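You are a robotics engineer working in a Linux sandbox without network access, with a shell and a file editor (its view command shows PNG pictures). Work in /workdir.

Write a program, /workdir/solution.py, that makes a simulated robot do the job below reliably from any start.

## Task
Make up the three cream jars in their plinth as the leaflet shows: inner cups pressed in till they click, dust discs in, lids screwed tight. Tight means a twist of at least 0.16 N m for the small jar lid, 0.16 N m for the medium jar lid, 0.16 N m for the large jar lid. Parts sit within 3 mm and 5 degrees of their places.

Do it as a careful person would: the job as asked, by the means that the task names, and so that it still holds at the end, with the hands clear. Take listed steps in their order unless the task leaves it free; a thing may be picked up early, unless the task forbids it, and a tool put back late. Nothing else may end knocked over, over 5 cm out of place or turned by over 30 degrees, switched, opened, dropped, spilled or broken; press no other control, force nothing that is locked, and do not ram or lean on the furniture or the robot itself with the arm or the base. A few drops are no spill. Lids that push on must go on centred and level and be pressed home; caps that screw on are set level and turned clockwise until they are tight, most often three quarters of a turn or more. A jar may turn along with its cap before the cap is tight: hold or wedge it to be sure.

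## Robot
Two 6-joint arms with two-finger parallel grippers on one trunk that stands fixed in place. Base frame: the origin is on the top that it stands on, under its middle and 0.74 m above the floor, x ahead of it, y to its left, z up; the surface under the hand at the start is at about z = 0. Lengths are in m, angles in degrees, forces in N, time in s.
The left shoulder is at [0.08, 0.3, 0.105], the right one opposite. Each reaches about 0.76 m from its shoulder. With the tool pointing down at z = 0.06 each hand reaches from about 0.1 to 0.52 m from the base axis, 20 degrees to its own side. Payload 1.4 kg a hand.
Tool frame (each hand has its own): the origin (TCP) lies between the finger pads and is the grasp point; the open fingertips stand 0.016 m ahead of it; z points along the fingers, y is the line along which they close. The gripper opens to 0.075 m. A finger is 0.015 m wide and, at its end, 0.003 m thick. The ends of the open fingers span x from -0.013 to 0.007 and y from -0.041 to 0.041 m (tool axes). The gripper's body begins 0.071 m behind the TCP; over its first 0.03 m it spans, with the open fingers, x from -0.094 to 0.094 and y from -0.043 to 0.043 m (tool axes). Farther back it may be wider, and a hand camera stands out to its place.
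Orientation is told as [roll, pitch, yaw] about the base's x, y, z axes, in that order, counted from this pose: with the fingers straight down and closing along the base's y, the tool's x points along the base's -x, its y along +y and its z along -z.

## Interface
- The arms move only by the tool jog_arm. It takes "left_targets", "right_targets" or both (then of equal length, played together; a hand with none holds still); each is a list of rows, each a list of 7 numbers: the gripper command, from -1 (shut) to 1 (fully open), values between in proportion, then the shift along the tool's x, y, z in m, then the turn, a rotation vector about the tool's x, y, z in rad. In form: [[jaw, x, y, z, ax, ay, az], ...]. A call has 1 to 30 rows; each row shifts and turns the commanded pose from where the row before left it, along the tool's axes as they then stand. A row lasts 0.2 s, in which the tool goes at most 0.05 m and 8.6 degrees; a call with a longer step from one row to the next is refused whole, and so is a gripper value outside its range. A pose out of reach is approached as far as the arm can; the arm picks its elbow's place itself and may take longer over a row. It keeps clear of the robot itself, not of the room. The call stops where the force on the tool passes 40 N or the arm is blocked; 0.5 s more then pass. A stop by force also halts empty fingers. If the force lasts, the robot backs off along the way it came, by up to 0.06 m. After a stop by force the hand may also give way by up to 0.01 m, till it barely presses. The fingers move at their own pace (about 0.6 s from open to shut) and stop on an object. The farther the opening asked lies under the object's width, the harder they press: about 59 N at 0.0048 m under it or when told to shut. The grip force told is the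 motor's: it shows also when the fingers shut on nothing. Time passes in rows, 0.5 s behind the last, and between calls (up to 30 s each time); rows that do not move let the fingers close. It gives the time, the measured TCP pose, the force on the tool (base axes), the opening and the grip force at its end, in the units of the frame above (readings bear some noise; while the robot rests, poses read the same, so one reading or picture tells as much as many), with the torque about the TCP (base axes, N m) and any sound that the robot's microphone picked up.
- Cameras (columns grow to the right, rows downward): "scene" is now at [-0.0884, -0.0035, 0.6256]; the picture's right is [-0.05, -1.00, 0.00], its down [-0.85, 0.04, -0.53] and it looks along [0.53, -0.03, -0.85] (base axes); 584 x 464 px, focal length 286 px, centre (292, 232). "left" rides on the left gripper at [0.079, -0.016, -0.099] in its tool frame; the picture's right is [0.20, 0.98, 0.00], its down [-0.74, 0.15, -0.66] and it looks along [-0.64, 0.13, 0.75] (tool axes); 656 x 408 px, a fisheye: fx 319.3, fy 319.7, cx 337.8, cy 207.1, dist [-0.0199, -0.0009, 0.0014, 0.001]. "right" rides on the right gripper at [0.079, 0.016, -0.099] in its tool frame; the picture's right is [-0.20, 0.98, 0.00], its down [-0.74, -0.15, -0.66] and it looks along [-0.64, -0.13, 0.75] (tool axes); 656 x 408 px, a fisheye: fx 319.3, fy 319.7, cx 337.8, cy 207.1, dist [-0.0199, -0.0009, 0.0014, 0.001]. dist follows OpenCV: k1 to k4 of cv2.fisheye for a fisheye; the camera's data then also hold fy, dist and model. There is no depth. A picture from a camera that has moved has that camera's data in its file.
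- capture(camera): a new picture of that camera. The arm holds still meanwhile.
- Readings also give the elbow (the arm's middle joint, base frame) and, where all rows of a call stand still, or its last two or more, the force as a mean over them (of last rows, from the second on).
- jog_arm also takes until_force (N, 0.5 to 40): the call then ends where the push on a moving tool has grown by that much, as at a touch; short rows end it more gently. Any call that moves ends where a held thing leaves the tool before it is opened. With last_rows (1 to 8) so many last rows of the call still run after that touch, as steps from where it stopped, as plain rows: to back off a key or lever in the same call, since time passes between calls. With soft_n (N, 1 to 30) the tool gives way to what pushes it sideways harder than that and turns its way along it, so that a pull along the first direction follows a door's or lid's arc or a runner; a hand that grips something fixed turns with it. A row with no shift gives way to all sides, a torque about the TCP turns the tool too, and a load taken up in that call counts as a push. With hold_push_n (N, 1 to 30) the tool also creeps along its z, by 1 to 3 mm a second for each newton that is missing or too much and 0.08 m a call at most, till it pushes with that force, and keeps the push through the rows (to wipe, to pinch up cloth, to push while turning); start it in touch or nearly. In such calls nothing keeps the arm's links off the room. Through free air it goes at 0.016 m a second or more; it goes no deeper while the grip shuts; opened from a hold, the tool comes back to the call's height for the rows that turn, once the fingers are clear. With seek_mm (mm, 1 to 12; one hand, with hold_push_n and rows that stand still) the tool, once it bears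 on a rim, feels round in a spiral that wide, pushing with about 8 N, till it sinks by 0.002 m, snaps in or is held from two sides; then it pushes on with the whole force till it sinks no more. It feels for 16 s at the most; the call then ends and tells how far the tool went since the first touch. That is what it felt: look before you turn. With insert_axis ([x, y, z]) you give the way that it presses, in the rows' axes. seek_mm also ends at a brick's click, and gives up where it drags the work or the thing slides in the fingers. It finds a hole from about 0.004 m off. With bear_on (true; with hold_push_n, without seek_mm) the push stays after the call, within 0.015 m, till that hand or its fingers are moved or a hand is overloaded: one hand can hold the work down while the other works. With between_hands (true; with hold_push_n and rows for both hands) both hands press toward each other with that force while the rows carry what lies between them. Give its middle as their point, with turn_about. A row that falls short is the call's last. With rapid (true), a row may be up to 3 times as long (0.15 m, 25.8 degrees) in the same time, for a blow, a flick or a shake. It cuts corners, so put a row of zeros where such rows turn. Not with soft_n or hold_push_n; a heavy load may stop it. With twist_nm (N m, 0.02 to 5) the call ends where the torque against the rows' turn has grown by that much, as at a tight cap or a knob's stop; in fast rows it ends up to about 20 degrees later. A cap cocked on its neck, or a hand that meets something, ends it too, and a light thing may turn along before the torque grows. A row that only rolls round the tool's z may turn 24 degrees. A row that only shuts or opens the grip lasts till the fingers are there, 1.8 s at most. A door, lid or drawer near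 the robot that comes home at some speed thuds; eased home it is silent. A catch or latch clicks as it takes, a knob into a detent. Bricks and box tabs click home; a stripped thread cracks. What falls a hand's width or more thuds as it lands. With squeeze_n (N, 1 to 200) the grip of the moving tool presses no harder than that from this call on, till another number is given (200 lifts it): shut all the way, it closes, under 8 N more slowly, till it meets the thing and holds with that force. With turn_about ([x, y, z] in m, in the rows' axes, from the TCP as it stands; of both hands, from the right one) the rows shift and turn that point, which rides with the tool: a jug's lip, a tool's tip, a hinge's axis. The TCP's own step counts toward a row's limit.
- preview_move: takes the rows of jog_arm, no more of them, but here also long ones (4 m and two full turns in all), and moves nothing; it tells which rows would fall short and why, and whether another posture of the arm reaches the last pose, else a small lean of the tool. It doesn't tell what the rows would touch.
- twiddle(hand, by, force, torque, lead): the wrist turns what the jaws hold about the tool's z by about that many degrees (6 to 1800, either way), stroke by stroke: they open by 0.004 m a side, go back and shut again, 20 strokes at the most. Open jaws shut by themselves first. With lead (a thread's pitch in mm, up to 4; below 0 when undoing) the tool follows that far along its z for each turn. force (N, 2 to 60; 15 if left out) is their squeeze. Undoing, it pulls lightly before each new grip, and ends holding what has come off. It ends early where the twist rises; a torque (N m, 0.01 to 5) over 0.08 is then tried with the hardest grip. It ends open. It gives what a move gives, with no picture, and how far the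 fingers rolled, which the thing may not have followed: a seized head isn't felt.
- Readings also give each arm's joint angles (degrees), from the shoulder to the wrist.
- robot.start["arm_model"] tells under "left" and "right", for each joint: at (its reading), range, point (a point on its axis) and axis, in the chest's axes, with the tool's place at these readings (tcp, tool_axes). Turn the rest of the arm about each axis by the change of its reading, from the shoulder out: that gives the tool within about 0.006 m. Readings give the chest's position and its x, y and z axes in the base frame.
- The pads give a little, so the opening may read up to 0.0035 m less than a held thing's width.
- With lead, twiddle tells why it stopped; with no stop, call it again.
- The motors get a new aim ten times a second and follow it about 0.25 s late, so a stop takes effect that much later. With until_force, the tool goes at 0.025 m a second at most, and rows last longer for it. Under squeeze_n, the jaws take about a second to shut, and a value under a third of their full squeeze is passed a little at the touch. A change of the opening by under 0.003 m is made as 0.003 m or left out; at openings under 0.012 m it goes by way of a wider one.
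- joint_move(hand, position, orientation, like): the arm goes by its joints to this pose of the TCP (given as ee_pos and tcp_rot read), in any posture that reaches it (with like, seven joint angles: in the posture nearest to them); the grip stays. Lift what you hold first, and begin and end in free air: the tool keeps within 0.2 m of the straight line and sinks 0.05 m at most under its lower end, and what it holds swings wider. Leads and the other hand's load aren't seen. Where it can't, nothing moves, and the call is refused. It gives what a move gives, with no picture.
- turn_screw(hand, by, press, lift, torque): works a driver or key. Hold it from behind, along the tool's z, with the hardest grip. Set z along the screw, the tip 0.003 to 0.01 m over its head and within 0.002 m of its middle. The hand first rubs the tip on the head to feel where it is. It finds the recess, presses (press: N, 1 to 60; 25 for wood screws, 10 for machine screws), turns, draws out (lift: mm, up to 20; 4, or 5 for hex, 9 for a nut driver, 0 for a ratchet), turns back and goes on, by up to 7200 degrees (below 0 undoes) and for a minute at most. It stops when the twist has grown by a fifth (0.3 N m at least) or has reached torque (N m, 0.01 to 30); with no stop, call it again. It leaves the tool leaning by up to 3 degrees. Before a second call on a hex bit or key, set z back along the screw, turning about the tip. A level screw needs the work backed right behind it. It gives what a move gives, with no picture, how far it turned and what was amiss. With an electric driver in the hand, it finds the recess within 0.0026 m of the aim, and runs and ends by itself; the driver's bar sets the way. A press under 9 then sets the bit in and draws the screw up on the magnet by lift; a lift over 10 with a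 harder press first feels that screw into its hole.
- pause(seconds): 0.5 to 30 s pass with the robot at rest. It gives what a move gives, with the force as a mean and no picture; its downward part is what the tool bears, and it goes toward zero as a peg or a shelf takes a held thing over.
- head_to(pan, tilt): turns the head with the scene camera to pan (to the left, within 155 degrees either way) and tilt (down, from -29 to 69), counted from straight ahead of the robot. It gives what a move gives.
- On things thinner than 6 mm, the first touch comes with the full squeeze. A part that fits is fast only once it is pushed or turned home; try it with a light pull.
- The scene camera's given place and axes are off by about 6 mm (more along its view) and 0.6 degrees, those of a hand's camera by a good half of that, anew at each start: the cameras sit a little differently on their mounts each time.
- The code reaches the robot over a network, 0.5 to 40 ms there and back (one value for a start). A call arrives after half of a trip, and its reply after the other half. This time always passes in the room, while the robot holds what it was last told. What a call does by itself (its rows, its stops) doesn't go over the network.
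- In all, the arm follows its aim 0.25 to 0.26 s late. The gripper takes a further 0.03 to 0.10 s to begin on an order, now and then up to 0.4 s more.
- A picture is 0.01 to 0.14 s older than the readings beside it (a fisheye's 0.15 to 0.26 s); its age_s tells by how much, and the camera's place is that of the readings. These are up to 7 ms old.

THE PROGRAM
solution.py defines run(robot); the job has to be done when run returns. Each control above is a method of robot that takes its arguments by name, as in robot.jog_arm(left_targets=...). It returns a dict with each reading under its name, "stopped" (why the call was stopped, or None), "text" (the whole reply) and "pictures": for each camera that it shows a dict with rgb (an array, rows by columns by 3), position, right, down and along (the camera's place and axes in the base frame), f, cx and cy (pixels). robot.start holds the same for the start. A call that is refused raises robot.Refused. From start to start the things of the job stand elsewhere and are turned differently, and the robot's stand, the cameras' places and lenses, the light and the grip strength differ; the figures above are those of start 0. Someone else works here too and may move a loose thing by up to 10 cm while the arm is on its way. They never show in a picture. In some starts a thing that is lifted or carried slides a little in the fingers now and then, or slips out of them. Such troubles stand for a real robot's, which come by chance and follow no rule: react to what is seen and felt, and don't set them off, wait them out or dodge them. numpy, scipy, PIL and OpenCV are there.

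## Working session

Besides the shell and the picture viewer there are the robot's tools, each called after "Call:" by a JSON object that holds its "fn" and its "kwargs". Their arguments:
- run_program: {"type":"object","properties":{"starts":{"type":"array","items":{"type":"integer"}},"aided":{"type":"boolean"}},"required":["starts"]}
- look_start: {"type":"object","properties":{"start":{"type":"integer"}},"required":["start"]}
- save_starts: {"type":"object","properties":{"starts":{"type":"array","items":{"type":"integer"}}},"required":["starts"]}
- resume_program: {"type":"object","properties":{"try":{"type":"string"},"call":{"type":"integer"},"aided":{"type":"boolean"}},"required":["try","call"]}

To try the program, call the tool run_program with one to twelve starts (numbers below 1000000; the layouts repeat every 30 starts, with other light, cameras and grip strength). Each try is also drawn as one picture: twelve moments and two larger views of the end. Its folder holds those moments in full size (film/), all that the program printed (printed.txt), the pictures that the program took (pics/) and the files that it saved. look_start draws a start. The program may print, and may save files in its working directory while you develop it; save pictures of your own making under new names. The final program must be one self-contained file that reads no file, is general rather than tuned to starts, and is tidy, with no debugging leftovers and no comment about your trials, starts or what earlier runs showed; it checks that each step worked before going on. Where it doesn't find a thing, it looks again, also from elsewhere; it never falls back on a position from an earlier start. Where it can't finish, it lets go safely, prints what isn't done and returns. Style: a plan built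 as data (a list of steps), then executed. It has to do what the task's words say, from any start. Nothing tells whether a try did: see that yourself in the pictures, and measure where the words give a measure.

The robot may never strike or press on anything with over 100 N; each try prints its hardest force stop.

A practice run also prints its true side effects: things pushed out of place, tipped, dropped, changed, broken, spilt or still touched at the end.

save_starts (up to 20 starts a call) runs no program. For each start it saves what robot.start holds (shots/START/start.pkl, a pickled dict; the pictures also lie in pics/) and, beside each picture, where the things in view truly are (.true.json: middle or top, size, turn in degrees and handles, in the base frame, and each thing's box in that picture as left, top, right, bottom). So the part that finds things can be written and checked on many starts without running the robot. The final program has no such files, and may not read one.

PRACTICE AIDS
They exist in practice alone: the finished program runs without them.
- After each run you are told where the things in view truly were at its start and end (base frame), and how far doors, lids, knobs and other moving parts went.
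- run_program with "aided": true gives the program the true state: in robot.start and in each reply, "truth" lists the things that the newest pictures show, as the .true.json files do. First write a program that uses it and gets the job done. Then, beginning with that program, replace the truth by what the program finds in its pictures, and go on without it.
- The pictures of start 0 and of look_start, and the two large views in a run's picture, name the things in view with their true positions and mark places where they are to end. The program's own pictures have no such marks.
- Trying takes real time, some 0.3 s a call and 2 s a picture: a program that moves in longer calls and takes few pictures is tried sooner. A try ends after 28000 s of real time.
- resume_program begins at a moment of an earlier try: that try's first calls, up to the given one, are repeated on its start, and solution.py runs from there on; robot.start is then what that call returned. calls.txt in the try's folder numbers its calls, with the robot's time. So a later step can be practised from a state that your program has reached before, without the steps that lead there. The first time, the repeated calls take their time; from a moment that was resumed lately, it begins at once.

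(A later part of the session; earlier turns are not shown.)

```bash
cd /workdir && cat src/a_math.py src/b_shapes.py src/c_vision.py
```

```text
"""Makes up three cream jars in their plinth, in the leaflet's order: jars, cups, discs, lids.

All places are told in a room frame that is tied to the plinth. Each arm is calibrated against the
plinth with its hand camera, and each part is found by fitting its edges to the pictures.
"""
import contextlib
import functools
import itertools
from dataclasses import dataclass

import cv2
import numpy as np
from scipy.optimize import least_squares, linear_sum_assignment
from scipy.spatial import ConvexHull

# ---------------------------------------------------------------- poses

DEG = np.pi / 180
X_AXIS, Y_AXIS, UP = np.eye(3)
TOOL_DOWN = np.diag([-1.0, 1.0, -1.0])


def rot(vector):
    return cv2.Rodrigues(np.asarray(vector, float))[0]


def rotvec(R):
    axis = np.array([R[2, 1] - R[1, 2], R[0, 2] - R[2, 0], R[1, 0] - R[0, 1]]) / 2
    sine, cosine = np.linalg.norm(axis), (np.trace(R) - 1) / 2
    if sine < 1e-6:
        return axis if cosine > 0 else cv2.Rodrigues(np.array(R))[0].ravel()
    return axis / sine * np.arctan2(sine, cosine)


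def pose(R=np.eye(3), p=(0, 0, 0)):
    M = np.eye(4)
    M[:3, :3], M[:3, 3] = R, p
    return M


def inverse(M):
    return pose(M[:3, :3].T, -M[:3, :3].T @ M[:3, 3])


def carry(M, points):
    return np.asarray(points) @ M[:3, :3].T + M[:3, 3]


def step_pose(step):
    """The pose of a shift and a rotation vector."""
    return pose(rot(step[3:]), step[:3])


def pose_step(M):
    return np.r_[M[:3, 3], rotvec(M[:3, :3])]


def shifted(M, shift):
    return pose(M[:3, :3], M[:3, 3] + shift)


def unit(v):
    v = np.asarray(v, float)
    return v / (np.linalg.norm(v, axis=-1, keepdims=True) + 1e-12)


def dot(a, b):
    return (a * b).sum(-1)


def angle(a, b):
    return np.arccos(np.clip(dot(unit(a), unit(b)), -1, 1))


def swing(a, b):
    """The least rotation that takes direction a to direction b."""
    return rot(unit(np.cross(a, b)) * angle(a, b))


def heading(yaw):
    return np.array([np.cos(yaw), np.sin(yaw), 0.0])


def wrap(value, period=2 * np.pi):
    return (value + period / 2) % period - period / 2


def between(A, B, share):
    turn = rotvec(A[:3, :3].T @ B[:3, :3])
    return pose(A[:3, :3] @ rot(turn * share), A[:3, 3] + (B[:3, 3] - A[:3, 3]) * share)


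def tilt(M):
    return angle(M[:3, 2], UP)


def bearing(v):
    return np.arctan2(v[1], v[0])


def turned(M, R, point):
    """A pose turned about a point."""
    return pose(R, point - R @ point) @ M
from a_math import *
# ---------------------------------------------------------------- shapes

# Colour keys: which of a picture's three channels rises on stepping onto a face across its edge.
LIGHT, PINK, GOLD = np.eye(3)
DARK, ANY, UNSEEN = -LIGHT, np.zeros(3), np.full(3, np.nan)
CHANNELS = np.array([[0.33, 0.34, 0.33], [1.0, -1.0, 0.0], [0.5, 0.25, -0.75]], np.float32)


class Ring:
    """A solid ring or cylinder about the z axis."""

    def __init__(self, inner, outer, low, high):
        self.inner, self.outer, self.low, self.high = inner, outer, low, high

    def cuts(self, points, eye, margin):
        """Whether the solid, grown by margin, stands between each point and the eye."""
        ray = eye - points
        rise = np.where(np.abs(ray[:, 2]) < 1e-9, 1e-9, ray[:, 2])
        ends = (np.array([[self.low - margin], [self.high + margin]]) - points[:, 2]) / rise
        first, last = ends.min(0).clip(0, 1), ends.max(0).clip(0, 1)
        start, ray = points[:, :2], ray[:, :2]
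        nearest = np.clip(-dot(start, ray) / (dot(ray, ray) + 1e-12), first, last)
        radius = [np.linalg.norm(start + t[:, None] * ray, axis=1) for t in (nearest, first, last)]
        return ((last > first) & (radius[0] < self.outer + margin)
                & (np.maximum(radius[1], radius[2]) > self.inner - margin))

    def gap(self, points):
        """About how far each point lies outside the solid."""
        radius, z = np.hypot(points[:, 0], points[:, 1]), points[:, 2]
        return np.max([radius - self.outer, z - self.high, self.low - z], axis=0)

    def corners(self):
        turn = np.arange(24) * 15 * DEG
        return np.array([[self.outer * np.cos(a), self.outer * np.sin(a), z]
                         for a in turn for z in (self.low, self.high)])


class Hull:
    """A convex solid."""

    def __init__(self, vertices):
        self.vertices = np.array(vertices, float)
        self.planes = np.unique(ConvexHull(self.vertices).equations.round(7), axis=0)

    def cuts(self, points, eye, margin):
        depth = points @ self.planes[:, :3].T + self.planes[:, 3] - margin
        rate = (eye - points) @ self.planes[:, :3].T
        rate = np.where(np.abs(rate) < 1e-12, 1e-12, rate)
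        first = np.where(rate < 0, -depth / rate, 0).max(1).clip(0, None)
        last = np.where(rate > 0, -depth / rate, 1).min(1).clip(None, 1)
        return last > first

    def gap(self, points):
        return (points @ self.planes[:, :3].T + self.planes[:, 3]).max(1)

    def corners(self):
        return self.vertices


def box(xs, ys, zs):
    return Hull(list(itertools.product(xs, ys, zs)))


def block(half_x, half_y, low, high):
    return box((-half_x, half_x), (-half_y, half_y), (low, high))


def edge(points, tangents, face, other, outline, crease=UNSEEN, fillet=0.0):
    """Samples of an edge between two faces, as rows.

    outline is the colour key where just one of the faces shows, crease the key for stepping onto
    the first face where both show."""
    n = len(points)
    columns = [points, tangents, face, other, outline, crease]
    return np.hstack([np.broadcast_to(c, (n, 3)) for c in columns] + [np.full((n, 1), fillet)])


def line(a, b, face, other, outline, crease=UNSEEN, fillet=0.0, count=10):
    a, b = np.array(a, float), np.array(b, float)
    share = (np.arange(count) + 0.7) / (count + 0.4)
    return edge(a + (b - a) * share[:, None], unit(b - a), face, other, outline, crease, fillet)


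def circle(radius, z, face, wall, outline, crease=UNSEEN, count=56):
    """The edge between a flat face and a wall that looks outward (1) or inward (-1)."""
    turn = (np.arange(count) + 0.5) * 2 * np.pi / count
    radial = np.c_[np.cos(turn), np.sin(turn), np.zeros(count)]
    return edge(radial * radius + UP * z, np.cross(UP, radial), face, wall * radial, outline, crease)


def underside(radius, z):
    """A circle that counts only when it is seen from below."""
    rows = circle(radius, z, -UP, 1, LIGHT, LIGHT)
    rows[:, 9:12] = 0.05 * rows[:, 9:12] - UP
    return rows


def square(middle, half, face, wall, outline, crease=UNSEEN, fillet=0.0, counts=(10, 10)):
    """The same as circle, for a rectangle."""
    rows = []
    for (out, along), sign in itertools.product(((0, 1), (1, 0)), (1, -1)):
        normal, span = sign * np.eye(3)[out], np.eye(3)[along] * half[along]
        centre = np.array(middle) + normal * half[out]
        rows.append(line(centre - span, centre + span, face, wall * normal, outline, crease, fillet,
                         counts[along]))
    return np.vstack(rows)


def posts(half, low, high, outline, crease=UNSEEN, fillet=0.0, count=8):
    """The four upright edges of a block."""
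    return np.vstack([line((a * half[0], b * half[1], low), (a * half[0], b * half[1], high),
                           a * X_AXIS, b * Y_AXIS, outline, crease, fillet, count)
                      for a, b in itertools.product((1, -1), repeat=2)])


class Shape:
    """A thing's solids, its edges and its round walls (radius, low, high, colour key)."""

    def __init__(self, solids, edges, walls=()):
        self.solids, self.edges, self.walls = solids, np.vstack(edges), walls
        self.corners = np.vstack([solid.corners() for solid in solids])
        self.middle = (self.corners.min(0) + self.corners.max(0)) / 2
        self.extent = np.linalg.norm(self.corners - self.middle, axis=1).max()

    def gap(self, points):
        return np.min([solid.gap(points) for solid in self.solids], axis=0)

    def hides(self, points, eye, margin):
        return np.any([solid.cuts(points, eye, margin) for solid in self.solids], axis=0)

    def contour(self, eye):
        """Edge points, their outward directions, colour keys and visibility, as seen from eye."""
        rows = [self.edges]
        for (radius, low, high, key), side in itertools.product(self.walls, (1, -1)):
            spread = np.arccos(min(1.0, radius / (np.hypot(*eye[:2]) + 1e-9)))
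            radial = heading(np.arctan2(eye[1], eye[0]) + side * spread)
            toward = side * np.cross(radial, UP)
            rows.append(line(radius * radial + UP * low, radius * radial + UP * high,
                             radial + toward, radial - toward, key, count=8))
        rows = np.vstack(rows)
        points, tangents, face, other, outline, crease = np.split(rows[:, :18], 6, axis=1)
        sight = unit(eye - points)
        facing = np.c_[dot(face, sight), dot(other, sight)]
        both = facing.min(1) > 0
        outward = unit(np.cross(tangents, sight))
        outward *= np.sign(dot(outward, np.where(both[:, None], other - face, other + face)))[:, None]
        keys = np.where(both[:, None], crease, outline)
        points = points + outward * rows[:, 18:]
        seen = (facing.max(1) > 0.03) & ~np.isnan(keys[:, 0]) & ~self.hides(points, eye, -0.0003)
        return points, outward, np.nan_to_num(keys), seen


class Group:
    """Shapes at fixed places to one another, to be fitted as one."""

    def __init__(self, members):
        self.members = members

    def contour(self, eye):
        contours = []
        for shape, place in self.members:
            points, outward, keys, seen = shape.contour(carry(inverse(place), eye))
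            points = carry(place, points)
            for other, there in self.members:
                if other is not shape:
                    seen[seen] = ~other.hides(carry(inverse(there), points[seen]), carry(inverse(there), eye), 0.0005)
            contours.append((points, outward @ place[:3, :3].T, keys, seen))
        return [np.concatenate(column) for column in zip(*contours)]


def jar_shape(half, height):
    shoulder, neck, bore, fillet = height - 0.0088, half - 0.0037, half - 0.007, 0.0015
    core = (half - fillet, half - fillet)
    edges = [square((0, 0, shoulder - fillet), core, UP, 1, PINK, fillet=fillet),
             square((0, 0, fillet), core, -UP, 1, PINK, fillet=fillet),
             posts(core, fillet, shoulder - fillet, PINK, fillet=fillet),
             circle(neck, height, UP, 1, PINK), circle(bore, height, UP, -1, LIGHT, LIGHT)]
    solids = [block(half - fillet / 2, half - fillet / 2, fillet / 2, shoulder - fillet / 2),
              Ring(bore, neck, shoulder - fillet, height)]
    return Shape(solids, edges)


def cup_shape(half, height):
    flange, body, bore, lip, foot = half - 0.0046, half - 0.0071, half - 0.009, 0.0015, 0.002
    edges = [circle(flange, height, UP, 1, ANY, ANY), circle(bore, height, UP, -1, LIGHT, LIGHT),
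             circle(body, foot, -UP, 1, ANY, ANY)]
    solids = [Ring(bore, body, foot, height - lip), Ring(bore, flange, height - lip, height),
              Ring(0, bore, 0, foot)]
    return Shape(solids, edges, [(body, foot, height - lip, ANY)])


def disc_shape(half, height):
    radius, plug, deck, plate, tab = half - 0.00475, half - 0.0105, 0.0077, 0.0015, (0.00855, 0.00125)
    edges = [circle(radius, deck, UP, 1, LIGHT, LIGHT, count=72),
             square((0, 0, height), tab, UP, 1, ANY, ANY, counts=(8, 1)),
             square((0, 0, deck), tab, -UP, 1, ANY, counts=(8, 1)),
             posts(tab, deck, height, ANY, count=3),
             underside(radius, deck - plate), underside(plug, 0)]
    solids = [Ring(0, plug, 0, deck - plate), Ring(0, radius, deck - plate, deck), block(*tab, deck, height)]
    return Shape(solids, edges)


def lid_shape(half, height):
    bore = half - 0.002
    edges = [circle(half, height - 0.0003, UP, 1, GOLD, ANY), circle(half, 0, -UP, 1, GOLD - 0.4 * PINK),
             circle(bore, 0, -UP, -1, ANY, ANY)]
    solids = [Ring(bore, half, 0, height), Ring(0, half, height - 0.002, height)]
    return Shape(solids, edges, [(half, 0, height, GOLD)])


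# A finger's sections from its tip back: z, near x, far x, inner and outer y beyond the half opening.
FINGER = np.array([[15.5, 6.8, -5.0, 0.15, 2.75], [-11.3, 6.8, -28.2, 0.9, 7.5], [-44, 7, -58, 3.1, 21.1]]) / 1000
TIP = FINGER[0, 0]
BITE = 0.006         # how far behind the tips the fingers bear on a part


@functools.cache
def hand_shape(opening):
    solids, edges = [box((-0.09, 0.012), (-0.06, 0.06), (-0.1, -0.066))], []
    for side in (1, -1):
        rings = np.array([[(x, side * (opening / 2 + y), z)
                           for x, y in ((close, inner), (close, outer), (far, outer), (far, inner))]
                          for z, close, far, inner, outer in FINGER])
        solids.append(Hull(np.vstack([rings[2], rings[2] + (0, side * 0.003, -0.025)])))
        for level, (end, root) in enumerate(zip(rings, rings[1:])):
            across, along = end + root - np.roll(end + root, 1, 0), end - root + np.roll(end - root, 1, 0)
            faces = side * unit(np.cross(across, along))
            solids.append(Hull(np.vstack([end, root])))
            edges += [line(end[k], root[k], faces[k], faces[(k + 1) % 4], DARK, count=12) for k in (0, 1, 3)]
            if level == 0:
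                edges += [line(end[k - 1], end[k], UP, faces[k], DARK, count=3) for k in (0, 1)]
    return Shape(solids, edges)


# The plinth's frame lies in the middle of its top.
PLINTH_HALF, PLINTH_TOP, POCKET_DEPTH = (0.044, 0.128), 0.032, 0.0092
POCKETS = [(0.005, 0.084, 0.0217), (0.005, 0.008, 0.0257), (0.005, -0.076, 0.0297)]
BOARD_HALF, BOARD_TOP, BOARD_SHIFT = (0.14, 0.335), 0.008, 0.002


def plinth_shape():
    """A floor's edge is hollow, so its key is the other way round."""
    wide, long = PLINTH_HALF
    edges = [square((0, 0, 0), PLINTH_HALF, UP, 1, DARK, LIGHT, counts=(10, 30))]
    spans, done = [], long
    for x, y, half in POCKETS:
        edges += [square((x, y, 0), (half, half), UP, -1, DARK, LIGHT),
                  square((x, y, -POCKET_DEPTH), (half, half), UP, -1, UNSEEN, DARK)]
        spans += [((-wide, wide), (y + half, done)), ((-wide, x - half), (y - half, y + half)),
                  ((x + half, wide), (y - half, y + half))]
        done = y - half
    spans.append(((-wide, wide), (-long, done)))
    heights = (BOARD_TOP - PLINTH_TOP, 0)
    return Shape([box(xs, ys, heights) for xs, ys in spans], edges)


def leaflet_shape(half, margin):
    """The leaflet leans back from the middle of its foot."""
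    back, high = 0.153, 0.265
    face = unit([-high, 0, back])
    edges = [line((back, -half, high), (back, half, high), face, X_AXIS, LIGHT, count=24)]
    edges += [line((0, y, 0), (back, y, high), face, X_AXIS + y * Y_AXIS / 20, LIGHT, count=20) for y in (-half, half)]
    section = ((-margin, 0), (back - margin, high + margin), (back + 0.04, high + margin), (back + 0.04, 0))
    return Shape([Hull([(x, side * (half + margin), z) for x, z in section for side in (1, -1)])], edges)


PLINTH = plinth_shape()
LEAFLET_HALF, LEAFLET_NEAR = 0.21, (0.168, 0.03, 0)      # about where it stands from the board's middle
from b_shapes import *
# ---------------------------------------------------------------- pictures and edge fitting

EDGE_BIAS = 0.25     # pixels by which an edge is seen toward its bright side
GOLD_BIAS = 0.4      # pixels by which a gold thing looks smaller than it is
EDGE_NOISE = 0.7     # pixels; generous, since neighbouring samples err alike
PAD = 64


def camera_pose(data):
    left, _, right = np.linalg.svd(np.array([data["right"], data["down"], data["along"]]).T)
    return pose(left @ right, data["position"])


class Lens:
    def __init__(self, data):
        self.focal = np.array([data["f"], data.get("fy", data["f"])])
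        self.centre = np.array([data["cx"], data["cy"]])
        self.dist = data.get("dist")
        self.size = np.array(data["rgb"].shape[1::-1])

    def project(self, points):
        if self.dist is None:
            return points[..., :2] / np.maximum(points[..., 2:], 1e-6) * self.focal + self.centre
        off = np.linalg.norm(points[..., :2], axis=-1, keepdims=True) + 1e-12
        theta = np.arctan2(off, points[..., 2:])
        bent = theta * np.polyval([*self.dist[::-1], 1], theta ** 2)
        return points[..., :2] / off * bent * self.focal + self.centre

    def covers(self, pixels, margin=4):
        inside = ((pixels > margin) & (pixels < self.size - 1 - margin)).all(-1)
        if self.dist is None:
            return inside
        return inside & (np.linalg.norm((pixels - self.centre) / self.focal, axis=-1) < 0.98)


@dataclass
class Fit:
    pose: np.ndarray      # in the room
    info: np.ndarray      # inverse covariance of a step in the thing's own axes, by its edges alone
    support: float        # share of the edges in view that the picture bears out
    view: float           # share of the edges facing the camera that are in view
    count: int            # edge samples borne out
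    breadth: float = 0.0  # the support across the way that the fewest of these edges run

    @property
    def evidence(self):
        """Edge samples borne out, less a share of those that are not."""
        return self.count * (1 - 0.6 * (1 - self.support) / max(self.support, 0.01))


def shares(pixels):
    """How much of a contour's length each of its samples stands for."""
    apart = ((pixels[:, None] - pixels) ** 2).sum(2)
    lengths = 1 / np.exp(-apart / (0.004 * apart.max() + 1e-9)).sum(1)
    return lengths / lengths.sum()


class Picture(Lens):
    """A picture with its camera's pose in the room and the things known to stand in the way."""

    def __init__(self, data, camera, blockers=()):
        super().__init__(data)
        self.camera, self.blockers = camera, list(blockers)
        self.rgb = np.float32(data["rgb"])
        self.channels = self.rgb @ CHANNELS.T
        grain = self.channels - cv2.blur(self.channels, (3, 3))
        self.faint = 1.5 + 2.0 * np.median(np.abs(grain[::3, ::3]), axis=(0, 1))
        self.slopes = {}

    def pixels(self, points):
        return self.project(carry(inverse(self.camera), points))

    def hidden(self, points, blockers=(), margin=0.0012):
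        found = np.zeros(len(points), bool)
        rays = unit(points - self.camera[:3, 3])
        for shape, place in [*self.blockers, *blockers]:
            toward = carry(place, shape.middle) - self.camera[:3, 3]
            close = toward @ toward - (rays @ toward) ** 2 < (shape.extent + margin) ** 2
            if close.any():
                back = inverse(place)
                found[close] |= shape.hides(carry(back, points[close]), carry(back, self.camera[:3, 3]), margin)
        return found

    def edges(self, shape, place, blockers=()):
        """A shape's edge samples in view: points, pixels, normals, keys, and their share of all."""
        points, outward, keys, seen = shape.contour(carry(inverse(place), self.camera[:3, 3]))
        points, outward, keys = points[seen], outward[seen], keys[seen]
        there = carry(place, points)
        pixels = self.pixels(there)
        tangents = np.cross(outward @ place[:3, :3].T, there - self.camera[:3, 3])
        along = unit(self.pixels(there + 1e-3 * tangents) - pixels)
        normals = np.c_[-along[:, 1], along[:, 0]]
        normals *= np.sign(dot(normals, self.pixels(carry(place, points + 1e-4 * outward)) - pixels))[:, None]
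        keep = self.covers(pixels) & ~self.hidden(there, blockers)
        return points[keep], pixels[keep], normals[keep], keys[keep], keep.sum() / max(len(keep), 1)

    def measure(self, pixels, normals, keys, reach):
        """How far along each normal the likeliest edge lies, and how clear it is (0 to 1)."""
        steps = np.arange(-reach - 1.5, reach + 1.6, 0.5)
        across = pixels[:, None] + steps[None, :, None] * normals[:, None]
        along = np.c_[-normals[:, 1], normals[:, 0]][:, None]
        left, centre, right = (cv2.remap(self.channels, np.float32(across + k * along), None, cv2.INTER_LINEAR,
                                         borderMode=cv2.BORDER_REPLICATE) / self.faint for k in (-1.2, 0, 1.2))
        profile, steps = (left + centre + right) / 3, steps[1:-1]
        rise, skew = profile[:, :-2] - profile[:, 2:], (left - right)[:, 1:-1] / 2.4
        keyed = np.abs(keys).sum(1, keepdims=True) > 0
        strength = np.where(keyed, dot(rise, keys[:, None]).clip(0), np.linalg.norm(rise * [1, 0.5, 0.5], axis=2))
        peaks = np.zeros_like(strength)
        middle = strength[:, 2:-2]
        peaks[:, 2:-2] = middle * ((middle >= strength[:, 1:-3]) & (middle >= strength[:, 3:-1]))
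        best = np.argmax(peaks / (peaks + 4) * np.exp(-0.5 * (steps / reach) ** 2), 1).clip(2, len(steps) - 3)
        rows, near = np.arange(len(best)), np.arange(-2, 3)
        weights = (strength[rows[:, None], best[:, None] + near] - 0.4 * strength[rows, best, None]).clip(1e-9)
        offsets = steps[best] + 0.5 * (weights @ near) / weights.sum(1)
        offsets += EDGE_BIAS * np.tanh(rise[rows, best, 0] / 3) + GOLD_BIAS * (keys @ GOLD)
        askew = np.linalg.norm(skew[rows, best] * np.where(keyed, np.abs(keys), [1, 0.5, 0.5]), axis=1)
        return offsets, ((peaks[rows, best] - 0.7) / 1.5).clip(0, 1) * (1.5 - 2 * askew / (peaks[rows, best] + 1e-9)).clip(0, 1)

    def fit(self, shape, place, prior, blockers=(), reaches=(4, 3, 2, 1.5)):
        """Moves a shape onto its edges. prior(pose) gives misfits in standard deviations."""
        for reach in reaches:
            points, pixels, normals, keys, view = self.edges(shape, place, blockers)
            if len(points) < 8:
                return Fit(place, np.zeros((6, 6)), 0.0, view, 0)
            offsets, clear = self.measure(pixels, normals, keys, reach)
            moved = self.pixels(carry(place, points + 1e-5 * np.eye(3)[:, None]))
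            pull = dot(moved - pixels, normals).T / 1e-5
            slope = np.c_[pull, np.cross(points, pull)]
            misfit = prior(place)
            bias = np.stack([prior(place @ step_pose(1e-5 * e)) - misfit for e in np.eye(6)], 1) / 1e-5
            step = np.zeros(6)
            for width in (reach, reach / 2, reach / 3, reach / 3):
                weights = clear / (1 + ((offsets - slope @ step) / width) ** 2) / EDGE_NOISE ** 2
                info = slope.T @ (weights[:, None] * slope)
                step = np.linalg.solve(info + bias.T @ bias + np.eye(6),
                                       slope.T @ (weights * offsets) - bias.T @ misfit)
            place = place @ step_pose(step)
            borne = clear * np.exp(-0.5 * ((offsets - slope @ step) / 0.7) ** 2)
        lengths = borne * shares(pixels)
        breadth = np.linalg.eigvalsh(normals.T @ (lengths[:, None] * normals))[0]
        return Fit(place, info, float(lengths.sum()), view, int(borne.sum()), float(breadth))

    def slope(self, blur):
        if blur not in self.slopes:
            soft = cv2.GaussianBlur(self.channels, (0, 0), blur) * blur / self.faint
            planes = [np.pad(np.gradient(soft, axis=a), ((PAD, PAD), (PAD, PAD), (0, 0))) for a in (1, 0)]
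            self.slopes[blur] = [np.ascontiguousarray(p.transpose(2, 0, 1), np.float32) for p in planes]
        return self.slopes[blur]

    def search(self, shape, places, reach, blockers=(), keep=3):
        """Slides each guess across the picture by up to reach (m); gives the best few poses."""
        found = []
        for place in places:
            _, pixels, normals, keys, _ = self.edges(shape, place, blockers)
            if len(pixels) < 8:
                continue
            sight = place[:3, 3] - self.camera[:3, 3]
            span = int(min(PAD - 2, reach * self.focal[0] / np.linalg.norm(sight) + 1))
            stride = 1 if span < 10 else 2
            slope_x, slope_y = self.slope(0.8 * stride)
            shifts = np.mgrid[-span:span + 1:stride, -span:span + 1:stride].reshape(2, -1).T
            column, row = (np.round(pixels).astype(int) + PAD).T
            index = np.ravel_multi_index((np.abs(keys).argmax(1), row, column), slope_x.shape)
            index = index[:, None] + shifts @ [1, slope_x.shape[2]]
            x, y, nx, ny = slope_x.take(index), slope_y.take(index), *np.float32(normals.T[:, :, None])
            sign = np.float32(keys.sum(1, keepdims=True))
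            rise = -(x * nx + y * ny)
            rise = (np.where(sign == 0, np.abs(rise), rise * sign) - np.abs(x * ny - y * nx)).clip(0)
            scores = (rise / (rise + 1.5)).sum(0) / (len(pixels) + 10)
            side = unit(np.cross(sight, self.camera[:3, 1]))
            ways = np.array([side, unit(np.cross(sight, side))])
            rates = (self.pixels(place[:3, 3] + 1e-4 * ways) - self.pixels(place[:3, 3])) / 1e-4
            found.append((scores.max(), shifted(place, np.linalg.solve(rates.T, shifts[scores.argmax()]) @ ways)))
        return [place for _, place in sorted(found, key=lambda item: -item[0])[:keep]]

    def find(self, shape, places, reach, prior, blockers=(), keep=3):
        fits = [self.fit(shape, place, prior(place), blockers)
                for place in self.search(shape, places, reach, blockers, keep)]
        return max(fits, key=lambda fit: fit.evidence, default=Fit(places[0], np.zeros((6, 6)), 0.0, 0.0, 0))


def near(place, shift, turn):
    """A prior: about this pose, within shift (m) and turn (rad) along its own axes."""
    back, spread = inverse(place), np.r_[np.broadcast_to(shift, 3), np.broadcast_to(turn, 3)]
    return lambda other: pose_step(back @ other) / spread
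```

```bash
cd /workdir && cat src/d_arm.py src/e_bench.py
```

```text
from c_vision import *
# ---------------------------------------------------------------- the arm's chain and its errors

JOINTS = [0, 1, 3, 4, 5, 6]
# Errors of an arm: its base (shift, turn), its joints' zeros, its camera's mount (shift, turn).
ERROR_MEAN = np.r_[0.003, 0, -0.003, 0, -0.9 * DEG, 0, np.zeros(12)]
ERROR_SPREAD = np.r_[0.012, 0.01, 0.005, np.array([0.5, 0.5, 1, 0.7, 0.7, 0.7, 2.5, 2, 2.5]) * DEG,
                     [0.004] * 3, [0.25 * DEG] * 3]
VIEW_SPREAD = np.r_[[0.0005] * 3, [0.13 * DEG] * 3]
CALIBRATION_VIEWS, MOST_VIEWS = 8, 24
# The robot keeps balls round its hand (x, y, z, radius, and how they follow the fingers) off columns
# on its stand (x, y, top, radius). Both are given for the left arm.
NARROW = 0.02
GUARDS = np.array([[95, -19, -90, 19, 0], [-19, 0, -80, 58, 0], [-13, 0, -26, 45, 500], [-13, 0, -26, 45, -500],
                   [-57, 0, -83, 57, 400], [-57, 0, -83, 57, -400]]) / 1000
COLUMNS = np.array([[60, 300, 113, 50], [68, 225, 48, 20], [-3, 0, 54, 36], [-45, 0, 600, 12],
                    [68, -225, 48, 20], [60, -300, 400, 55]]) / 1000


class Chain:
    """The arm's joints as the motors read them, and where the tool then truly is."""

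    def __init__(self, start, side):
        model, chest = start["arm_model"][side], np.array(start["chest position"])
        axes = unit(np.array(model["axis"])[JOINTS])
        # In both arms, the first and the last joint are counted counter-clockwise from above.
        self.signs = np.array([np.sign(axes[0, 2]), 1, 1, 1, 1, np.sign(axes[5, 2])])
        self.points, self.axes = np.array(model["point"])[JOINTS] + chest, axes * self.signs[:, None]
        self.home = np.radians(model["at"])[JOINTS] * self.signs
        self.limits = np.sort(np.radians(model["range"])[JOINTS] * self.signs[:, None])
        self.limits[2, 0] = 30 * DEG       # a straighter elbow is hard to steer
        left, _, right = np.linalg.svd(np.array(model["tool_axes"]).T)
        self.tool = pose(left @ right, model["tcp"] + chest)
        self.told_mount = inverse(self.read(self.home)) @ camera_pose(start["pictures"][side])
        self.mirror = np.array([1, np.sign(self.points[0, 1]), 1])
        self.errors = ERROR_MEAN.copy()
        self.views, self.finger_views = [], []

    def links(self, joints):
        M, points, axes = np.eye(4), [], []
        for point, axis, turn in zip(self.points, self.axes, joints - self.home):
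            points.append(carry(M, point))
            axes.append(M[:3, :3] @ axis)
            R = rot(axis * turn)
            M = M @ pose(R, point - R @ point)
        return M @ self.tool, np.array(points), np.array(axes)

    def read(self, joints):
        return self.links(joints)[0]

    def true(self, joints, errors=None):
        errors = self.errors if errors is None else errors
        return step_pose(errors[:6]) @ self.read(joints + errors[6:12])

    def mount(self, errors=None):
        return step_pose((self.errors if errors is None else errors)[12:]) @ self.told_mount

    def solve(self, goal, joints):
        """The joints that read as this pose, or None."""
        for _ in range(14):
            M, points, axes = self.links(joints)
            miss = np.r_[goal[:3, 3] - M[:3, 3], 0.2 * rotvec(goal[:3, :3] @ M[:3, :3].T)]
            if np.linalg.norm(miss) < 2e-5:
                return joints
            slope = np.vstack([np.cross(axes, M[:3, 3] - points).T, 0.2 * axes.T])
            step = np.linalg.solve(slope.T @ slope + 1e-6 * np.eye(6), slope.T @ miss)
            joints = joints + step * min(1, 0.5 / np.abs(step).max())
        return None

    def reach(self, goal):
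        """The joints that truly bring the tool to this pose, whatever their limits, or None."""
        out = carry(goal @ inverse(self.tool), self.points[3]) - self.points[0]
        shoulder, elbow = (np.interp(np.hypot(*out[:2]), (0.12, 0.36, 0.47), angles) * DEG
                           for angles in ((-32, 21, 45), (140, 90, 55)))
        lean = np.arcsin(np.clip(goal[:3, 2] @ heading(bearing(out)), -1, 1))
        roll = wrap(np.arctan2(-goal[0, 1], goal[1, 1]) - bearing(out))
        guess = np.array([bearing(out), shoulder, elbow, np.pi - shoulder - elbow - lean, np.pi / 2, roll])
        if abs(roll) > 145 * DEG:
            return None
        joints = self.solve(inverse(step_pose(self.errors[:6])) @ goal, guess)
        return None if joints is None else joints - self.errors[6:12]

    def room(self, joints, opening=NARROW):
        """How far the joints are from their limits, or about how far from bringing the hand to a column."""
        if joints is None:
            return -np.inf
        balls = GUARDS[:, :3] + np.outer(GUARDS[:, 4], Y_AXIS) * max(0, opening - NARROW)
        apart = carry(self.read(joints), balls * self.mirror)[:, None] * self.mirror - COLUMNS[:, :3]
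        gaps = np.linalg.norm(apart.clip((-1, -1, 0), None), axis=2) - GUARDS[:, 3:4] - COLUMNS[:, 3]
        return min(*(joints - self.limits[:, 0]), *(self.limits[:, 1] - joints), gaps.min() / 0.2)

    def learn_fingers(self, seen, info):
        """Takes in a view of the fingers: the tool's pose as seen from the camera."""
        spread = np.linalg.inv(info + np.eye(6)) + np.diag(VIEW_SPREAD ** 2) / 4
        self.finger_views.append((inverse(seen), np.linalg.cholesky(np.linalg.inv(spread)).T))
        self.adjust()

    def learn_plinth(self, joints, seen, info, plinth):
        """Takes in a view of the plinth: its pose as seen from the camera at these joints."""
        spread = np.linalg.inv(info + np.eye(6)) + np.diag(VIEW_SPREAD ** 2)
        self.views.append((joints, inverse(seen), np.linalg.cholesky(np.linalg.inv(spread)).T, plinth))
        if len(self.views) > MOST_VIEWS:
            apart = [min(np.linalg.norm(a[0] - b[0]) for b in self.views if b is not a) for a in self.views]
            self.views.pop(int(np.argmin(apart)))
        self.adjust()

    def adjust(self):
        def misfit(errors):
            mount = self.mount(errors)
            rows = [weight @ pose_step(back @ inverse(self.true(joints, errors) @ mount) @ plinth)
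                    for joints, back, weight, plinth in self.views]
            rows += [weight @ pose_step(back @ inverse(mount)) for back, weight in self.finger_views]
            return np.concatenate(rows + [(errors - ERROR_MEAN) / ERROR_SPREAD])

        self.errors = least_squares(misfit, self.errors, x_scale=ERROR_SPREAD, loss="soft_l1", f_scale=2,
                                    max_nfev=6 if len(self.views) < 10 else 3).x


# ---------------------------------------------------------------- moving an arm

OPEN = 0.075
PLAY = 0.13 * DEG           # backlash of the first joint, to either side
ROW_SHIFT, ROW_TURN = 0.035, 8 * DEG
JOINT_MARGIN = 1.5 * DEG


class Trouble(Exception):
    """A step did not go as it should."""


class Arm:
    """One arm. Its poses are the tool's true ones, in the room."""

    def __init__(self, robot, side):
        self.robot, self.side, self.sign = robot, side, 1 if side == "left" else -1
        self.chain = Chain(robot.start, side)
        self.base = self.chain.points[0] * (1, 1, 0)
        self.trim = np.eye(4)        # what the last look found amiss with the calibration here
        self.jaw, self.play, self.joints = OPEN, np.zeros(6), self.chain.home
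        self.held, self.grip = None, None       # the part in the fingers and its pose in the tool's frame
        self.span = 0.0                         # its width between them
        self.snaps = 0
        self.take(robot.start)

    def take(self, reply):
        roll, pitch, yaw = np.radians(reply[f"{self.side}_tcp_rot"])
        self.read = pose(rot(UP * yaw) @ rot(Y_AXIS * pitch) @ rot(X_AXIS * roll) @ TOOL_DOWN,
                         reply[f"{self.side}_ee_pos"])
        told = np.radians(reply[f"{self.side}_joint angles"])[JOINTS] * self.chain.signs
        joints = self.chain.solve(self.read, told)
        joints = told if joints is None else joints
        self.play[0] = np.clip(self.play[0] - (joints[0] - self.joints[0]), -PLAY, PLAY)
        self.joints, self.reply = joints, reply
        self.short = f"{self.side} hand out of reach" in reply["text"]
        self.opening = reply[f"{self.side}_gripper_width"]
        self.snaps += any(line.startswith("heard") and "snap" in line for line in reply["text"].splitlines())
        return reply

    @property
    def tool(self):
        return self.trim @ self.chain.true(self.joints + self.play)

    def joints_for(self, goal):
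        return self.chain.reach(inverse(self.trim) @ goal)

    def reaches(self, goal, margin=JOINT_MARGIN):
        return self.chain.room(self.joints_for(goal)) > margin

    def azimuth(self, point):
        return bearing(point - self.base)

    def leaned(self, goal, pivot=None, most=44 * DEG, margin=JOINT_MARGIN):
        """The pose, leaning outward about a point as far as the arm needs to reach it, or None."""
        across = np.cross(heading(self.azimuth(goal[:3, 3])), UP)
        for lean in np.r_[0:6 * DEG:DEG, 6 * DEG:44 * DEG:2 * DEG]:
            other = turned(goal, rot(across * lean), goal[:3, 3] if pivot is None else pivot)
            if lean <= most and self.reaches(other, margin):
                return other
        return None

    def targets(self, steps):
        return {f"{self.side}_targets": [[2 * self.jaw / OPEN - 1, *map(float, step)] for step in steps]}

    def allows(self, goal):
        """Asks the robot whether it would let the tool get to a pose."""
        reads = [self.read, *map(self.chain.read, np.linspace(self.joints, self.joints_for(goal), 7)[1:])]
        reply = self.robot.preview_move(**self.targets(pose_step(inverse(a) @ b) for a, b in zip(reads, reads[1:])))
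        return "6" not in str(reply.get(f"{self.side} hand would fall short", "")).split("(")[0]

    def jog(self, steps, **options):
        """Plays steps of the tool in its own axes, and gives the last reply."""
        for first in range(0, len(steps), 30):
            reply = self.take(self.robot.jog_arm(**self.targets(steps[first:first + 30]), **options))
            if self.held and "left the tool" in (reply["stopped"] or ""):
                self.lose()
            if reply["stopped"] or self.short:
                break
        return reply

    def take_posture(self, joints):
        """Goes to a posture joint by joint, which frees an arm that is stuck at its joints' ends."""
        read = self.chain.read(joints)
        R = read[:3, :3] @ TOOL_DOWN
        angles = np.degrees([np.arctan2(R[2, 1], R[2, 2]), -np.arcsin(R[2, 0]), bearing(R[:, 0])])
        like = np.insert(np.degrees(joints * self.chain.signs), 2, 0)
        self.take(self.robot.joint_move(hand=self.side, position=read[:3, 3].tolist(), orientation=angles.tolist(),
                                        like=like.tolist()))

    def lose(self):
        """Notes where the held part left the fingers."""
        part, self.held = self.held, None
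        part.trace = carry(self.tool @ self.grip, part.shape.middle)
        self.spread(self.span + 0.012)
        raise Trouble("it slipped out of the fingers")

    def check_hold(self):
        if self.opening < max(0.0012, self.span - 0.012):
            self.lose()

    def masks(self, eye, point):
        """Whether the arm stands between an eye and a point."""
        joints = self.chain.links(self.joints)[1]
        bones = np.vstack([np.linspace(a, b, 8) for a, b in zip([self.base, *joints], joints)])
        return np.linalg.norm(np.cross(bones - eye, unit(point - eye)), axis=1).min() < 0.04

    def follow(self, reads, pace=1.0, **options):
        """Goes through poses as the motors read them."""
        steps = []
        for A, B in zip([self.read, *reads], reads):
            step = pose_step(inverse(A) @ B)
            count = int(max(np.linalg.norm(step[:3]) / ROW_SHIFT, np.linalg.norm(step[3:]) / ROW_TURN) / pace) + 1
            marks = [between(A, B, k / count) for k in range(count + 1)]
            steps += [pose_step(inverse(a) @ b) for a, b in zip(marks, marks[1:])]
        return self.jog(steps, **options)

    def glide(self, goal, pace=1.0, **options):
        """Goes straight to a pose near by."""
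        joints = self.joints_for(goal)
        if joints is None:
            return self.follow([self.read @ inverse(self.tool) @ goal], pace, **options)
        return self.follow([self.chain.read(joints - self.play)], pace, **options)

    def miss(self, goal, point=(0, 0, 0)):
        """By how much a point of the tool, and the tool's bearing, fall short of a goal."""
        tool = self.tool
        return carry(goal, point) - carry(tool, point), np.linalg.norm(rotvec(goal[:3, :3] @ tool[:3, :3].T))

    def settle(self, goal, within, point=(0, 0, 0), height=0.0015, tries=8):
        """Creeps up on a pose against the joints' friction; tells whether it got there."""
        for attempt in range(tries + 1):
            shift, turn = self.miss(goal, point)
            if np.hypot(*shift[:2]) < within and abs(shift[2]) < height and turn < 0.9 * DEG:
                return True
            if attempt == tries or self.glide(goal)["stopped"]:
                return False

    def draw(self, goal):
        """Goes to a pose near by, and keeps on till the soft joints have followed."""
        way = unit(self.miss(goal)[0])
        for _ in range(4):
            if self.glide(goal, 0.5)["stopped"] or self.short or self.miss(goal)[0] @ way < 0.003:
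                break

    def feel_to(self, goal, point, force):
        """Goes gently to a pose near by, and tells whether it got there without meeting anything."""
        touches = 0
        for _ in range(6):
            touches += bool(self.glide(goal, 0.3, until_force=force)["stopped"])
            if touches > 1 or np.linalg.norm(self.miss(goal, point)[0]) < 0.004:
                break
        return np.linalg.norm(self.miss(goal, point)[0]) < 0.006

    def ease(self):
        """Takes off the push that the soft joints keep from a press."""
        self.still(12, hold_push_n=1)

    def still(self, rows, **options):
        return self.jog(np.zeros((rows, 6)), **options)

    def spread(self, opening):
        self.jaw = float(np.clip(opening, 0, OPEN))
        self.still(2)

    def shut(self, squeeze):
        self.jaw = 0.0
        if self.still(6, squeeze_n=squeeze)[f"{self.side}_finger_force"] < 0.6 * squeeze:
            self.still(4)
from d_arm import *
# ---------------------------------------------------------------- the parts and the bench

SIZES = {"small": 0.021, "medium": 0.025, "large": 0.029}      # half the width of a jar
HEIGHTS = {"jar": (0.038, 0.043, 0.046), "cup": (0.0345, 0.0395, 0.0425), "disc": (0.016,) * 3, "lid": (0.025,) * 3}
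SHAPES = {"jar": jar_shape, "cup": cup_shape, "disc": disc_shape, "lid": lid_shape}
NAMES = {"jar": "outer jar", "cup": "inner cup", "disc": "dust disc", "lid": "jar lid"}


class Part:
    """A part's frame lies in the middle of its bottom."""

    def __init__(self, kind, size):
        self.kind, self.size, self.name = kind, size, f"{list(SIZES)[size]} {NAMES[kind]}"
        self.half, self.height = list(SIZES.values())[size], HEIGHTS[kind][size]
        self.shape = SHAPES[kind](self.half, self.height)
        self.period = {"jar": 90 * DEG, "disc": 180 * DEG}.get(kind)
        self.width = {"jar": 2 * self.half, "cup": 2 * self.half - 0.01, "disc": 0.0025, "lid": 2 * self.half}[kind]
        self.tips = self.height - {"jar": 0.022 + size / 1000, "cup": 0.008, "disc": 0.0068, "lid": 0.016}[kind]
        self.squeeze = {"jar": 25, "cup": 10, "disc": 15, "lid": 35}[kind]
        self.colour = {"jar": PINK, "lid": GOLD}.get(kind, LIGHT).argmax()
        self.pose = None
        self.sure = False        # seen by a hand camera at that pose
        self.trace = None        # where it left a hand, till it has been looked for there
        self.home = False        # put in its place
        self.clicked = False
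        self.presses = []        # the yaws at which a hand has pressed on it
        self.sweeps = 0

    @property
    def middle(self):
        return carry(self.pose, self.shape.middle)


def solid(*solids):
    return Shape(list(solids), [np.zeros((0, 19))])


MAST = solid(Ring(0, 0.055, 0, 0.03), Ring(0, 0.035, 0, 0.6))
# In the board's frame: other people's things lie to its left, and a wall stands to its right.
SURROUNDS = solid(Hull([(x, y, z) for front, side, z in ((0.012, 0.378, 0), (0.012, 0.378, 0.04), (0.06, 0.45, 0.12))
                        for x in (front, 0.3) for y in (side, 0.7)]),
                  box((-0.6, 0.4), (-0.8, -0.67), (0, 0.5)))


@functools.cache
def hand_points(opening):
    """Points on the outside of the hand."""
    levels = np.r_[TIP:-0.015:-0.005, -0.02:-0.07:-0.008]
    sections = np.array([np.interp(-levels, -FINGER[:, 0], column) for column in FINGER.T]).T
    fingers = [(x, side * (opening / 2 + y), z) for z, (_, close, far, inner, outer) in zip(levels, sections)
               for x in np.linspace(close, far, 4) for y in (inner, outer) for side in (1, -1)]
    body = itertools.product(np.linspace(-0.094, 0.098, 9), np.linspace(-0.045, 0.045, 5), (-0.071, -0.12))
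    wrist = [(-0.044 + 0.055 * np.cos(a), 0.055 * np.sin(a), z) for a in np.arange(8) * 45 * DEG for z in (-0.17, -0.22)]
    return np.array([*fingers, *body, *wrist])


class Bench:
    """What is known of where things are."""

    def __init__(self):
        self.plinth = self.board = None
        self.leaflet = None      # its shape and its pose
        self.parts = {(kind, size): Part(kind, size) for kind in SHAPES for size in range(3)}

    def loose(self):
        return [part for part in self.parts.values() if not part.home]

    def stack(self, part):
        """The parts of the same jar."""
        return [self.parts[kind, part.size] for kind in SHAPES]

    def placed(self, but=()):
        return [(part.shape, part.pose) for part in self.parts.values() if part.pose is not None and part not in but]

    def things(self, but=()):
        return self.placed(but) + [(PLINTH, self.plinth)]

    def lay_out(self, plinth):
        """Starts from the plinth's place. The leaflet is taken to be wide until it has been seen."""
        self.plinth, self.board = plinth, plinth @ pose(p=(BOARD_SHIFT, 0, -PLINTH_TOP))
        self.leaflet = leaflet_shape(LEAFLET_HALF + 0.08, 0.015), self.board @ pose(p=LEAFLET_NEAR)

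    def move_plinth(self, place):
        for part in self.parts.values():
            if part.home:
                part.pose = place @ inverse(self.plinth) @ part.pose
        self.plinth = place

    def on_plinth(self, points, margin=0.0):
        return (np.abs(carry(inverse(self.plinth), points)[..., :2]) - PLINTH_HALF).max(-1) < margin

    def on_table(self, points):
        x, y = np.moveaxis(carry(inverse(self.board), points)[..., :2], -1, 0)
        return (x > -0.4) & (np.abs(y) < 0.64)

    def off_board(self, points):
        """How far points lie outside the board's edge, along each of its axes."""
        return np.abs(carry(inverse(self.board), points)[..., :2]) - BOARD_HALF

    def ground(self, points, margin=0.0):
        return np.where(self.off_board(points).max(-1) < margin, BOARD_TOP, 0.0)

    def clearance(self, points, but=()):
        """The least gap between these points and anything but the ground."""
        gaps = [0.05]
        for shape, place in [*self.things(but), self.leaflet, (SURROUNDS, self.board), (MAST, np.eye(4))]:
            close = np.linalg.norm(points - carry(place, shape.middle), axis=1) < shape.extent + 0.03
            if close.any():
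                gaps.append(shape.gap(carry(inverse(place), points[close])).min())
        return min(gaps)

    def headroom(self, points):
        return (points[:, 2] - self.ground(points, 0.002)).min()

    def seat(self, part):
        """Where a part is to end."""
        jar = self.parts["jar", part.size]
        if part is jar:
            return self.plinth @ pose(p=(*POCKETS[part.size][:2], -POCKET_DEPTH))
        rise = {"cup": 0.0015 - part.height, "disc": 0.0015 - 0.0062, "lid": -0.0085}[part.kind]
        return jar.pose @ pose(p=UP * (jar.height + rise))
```

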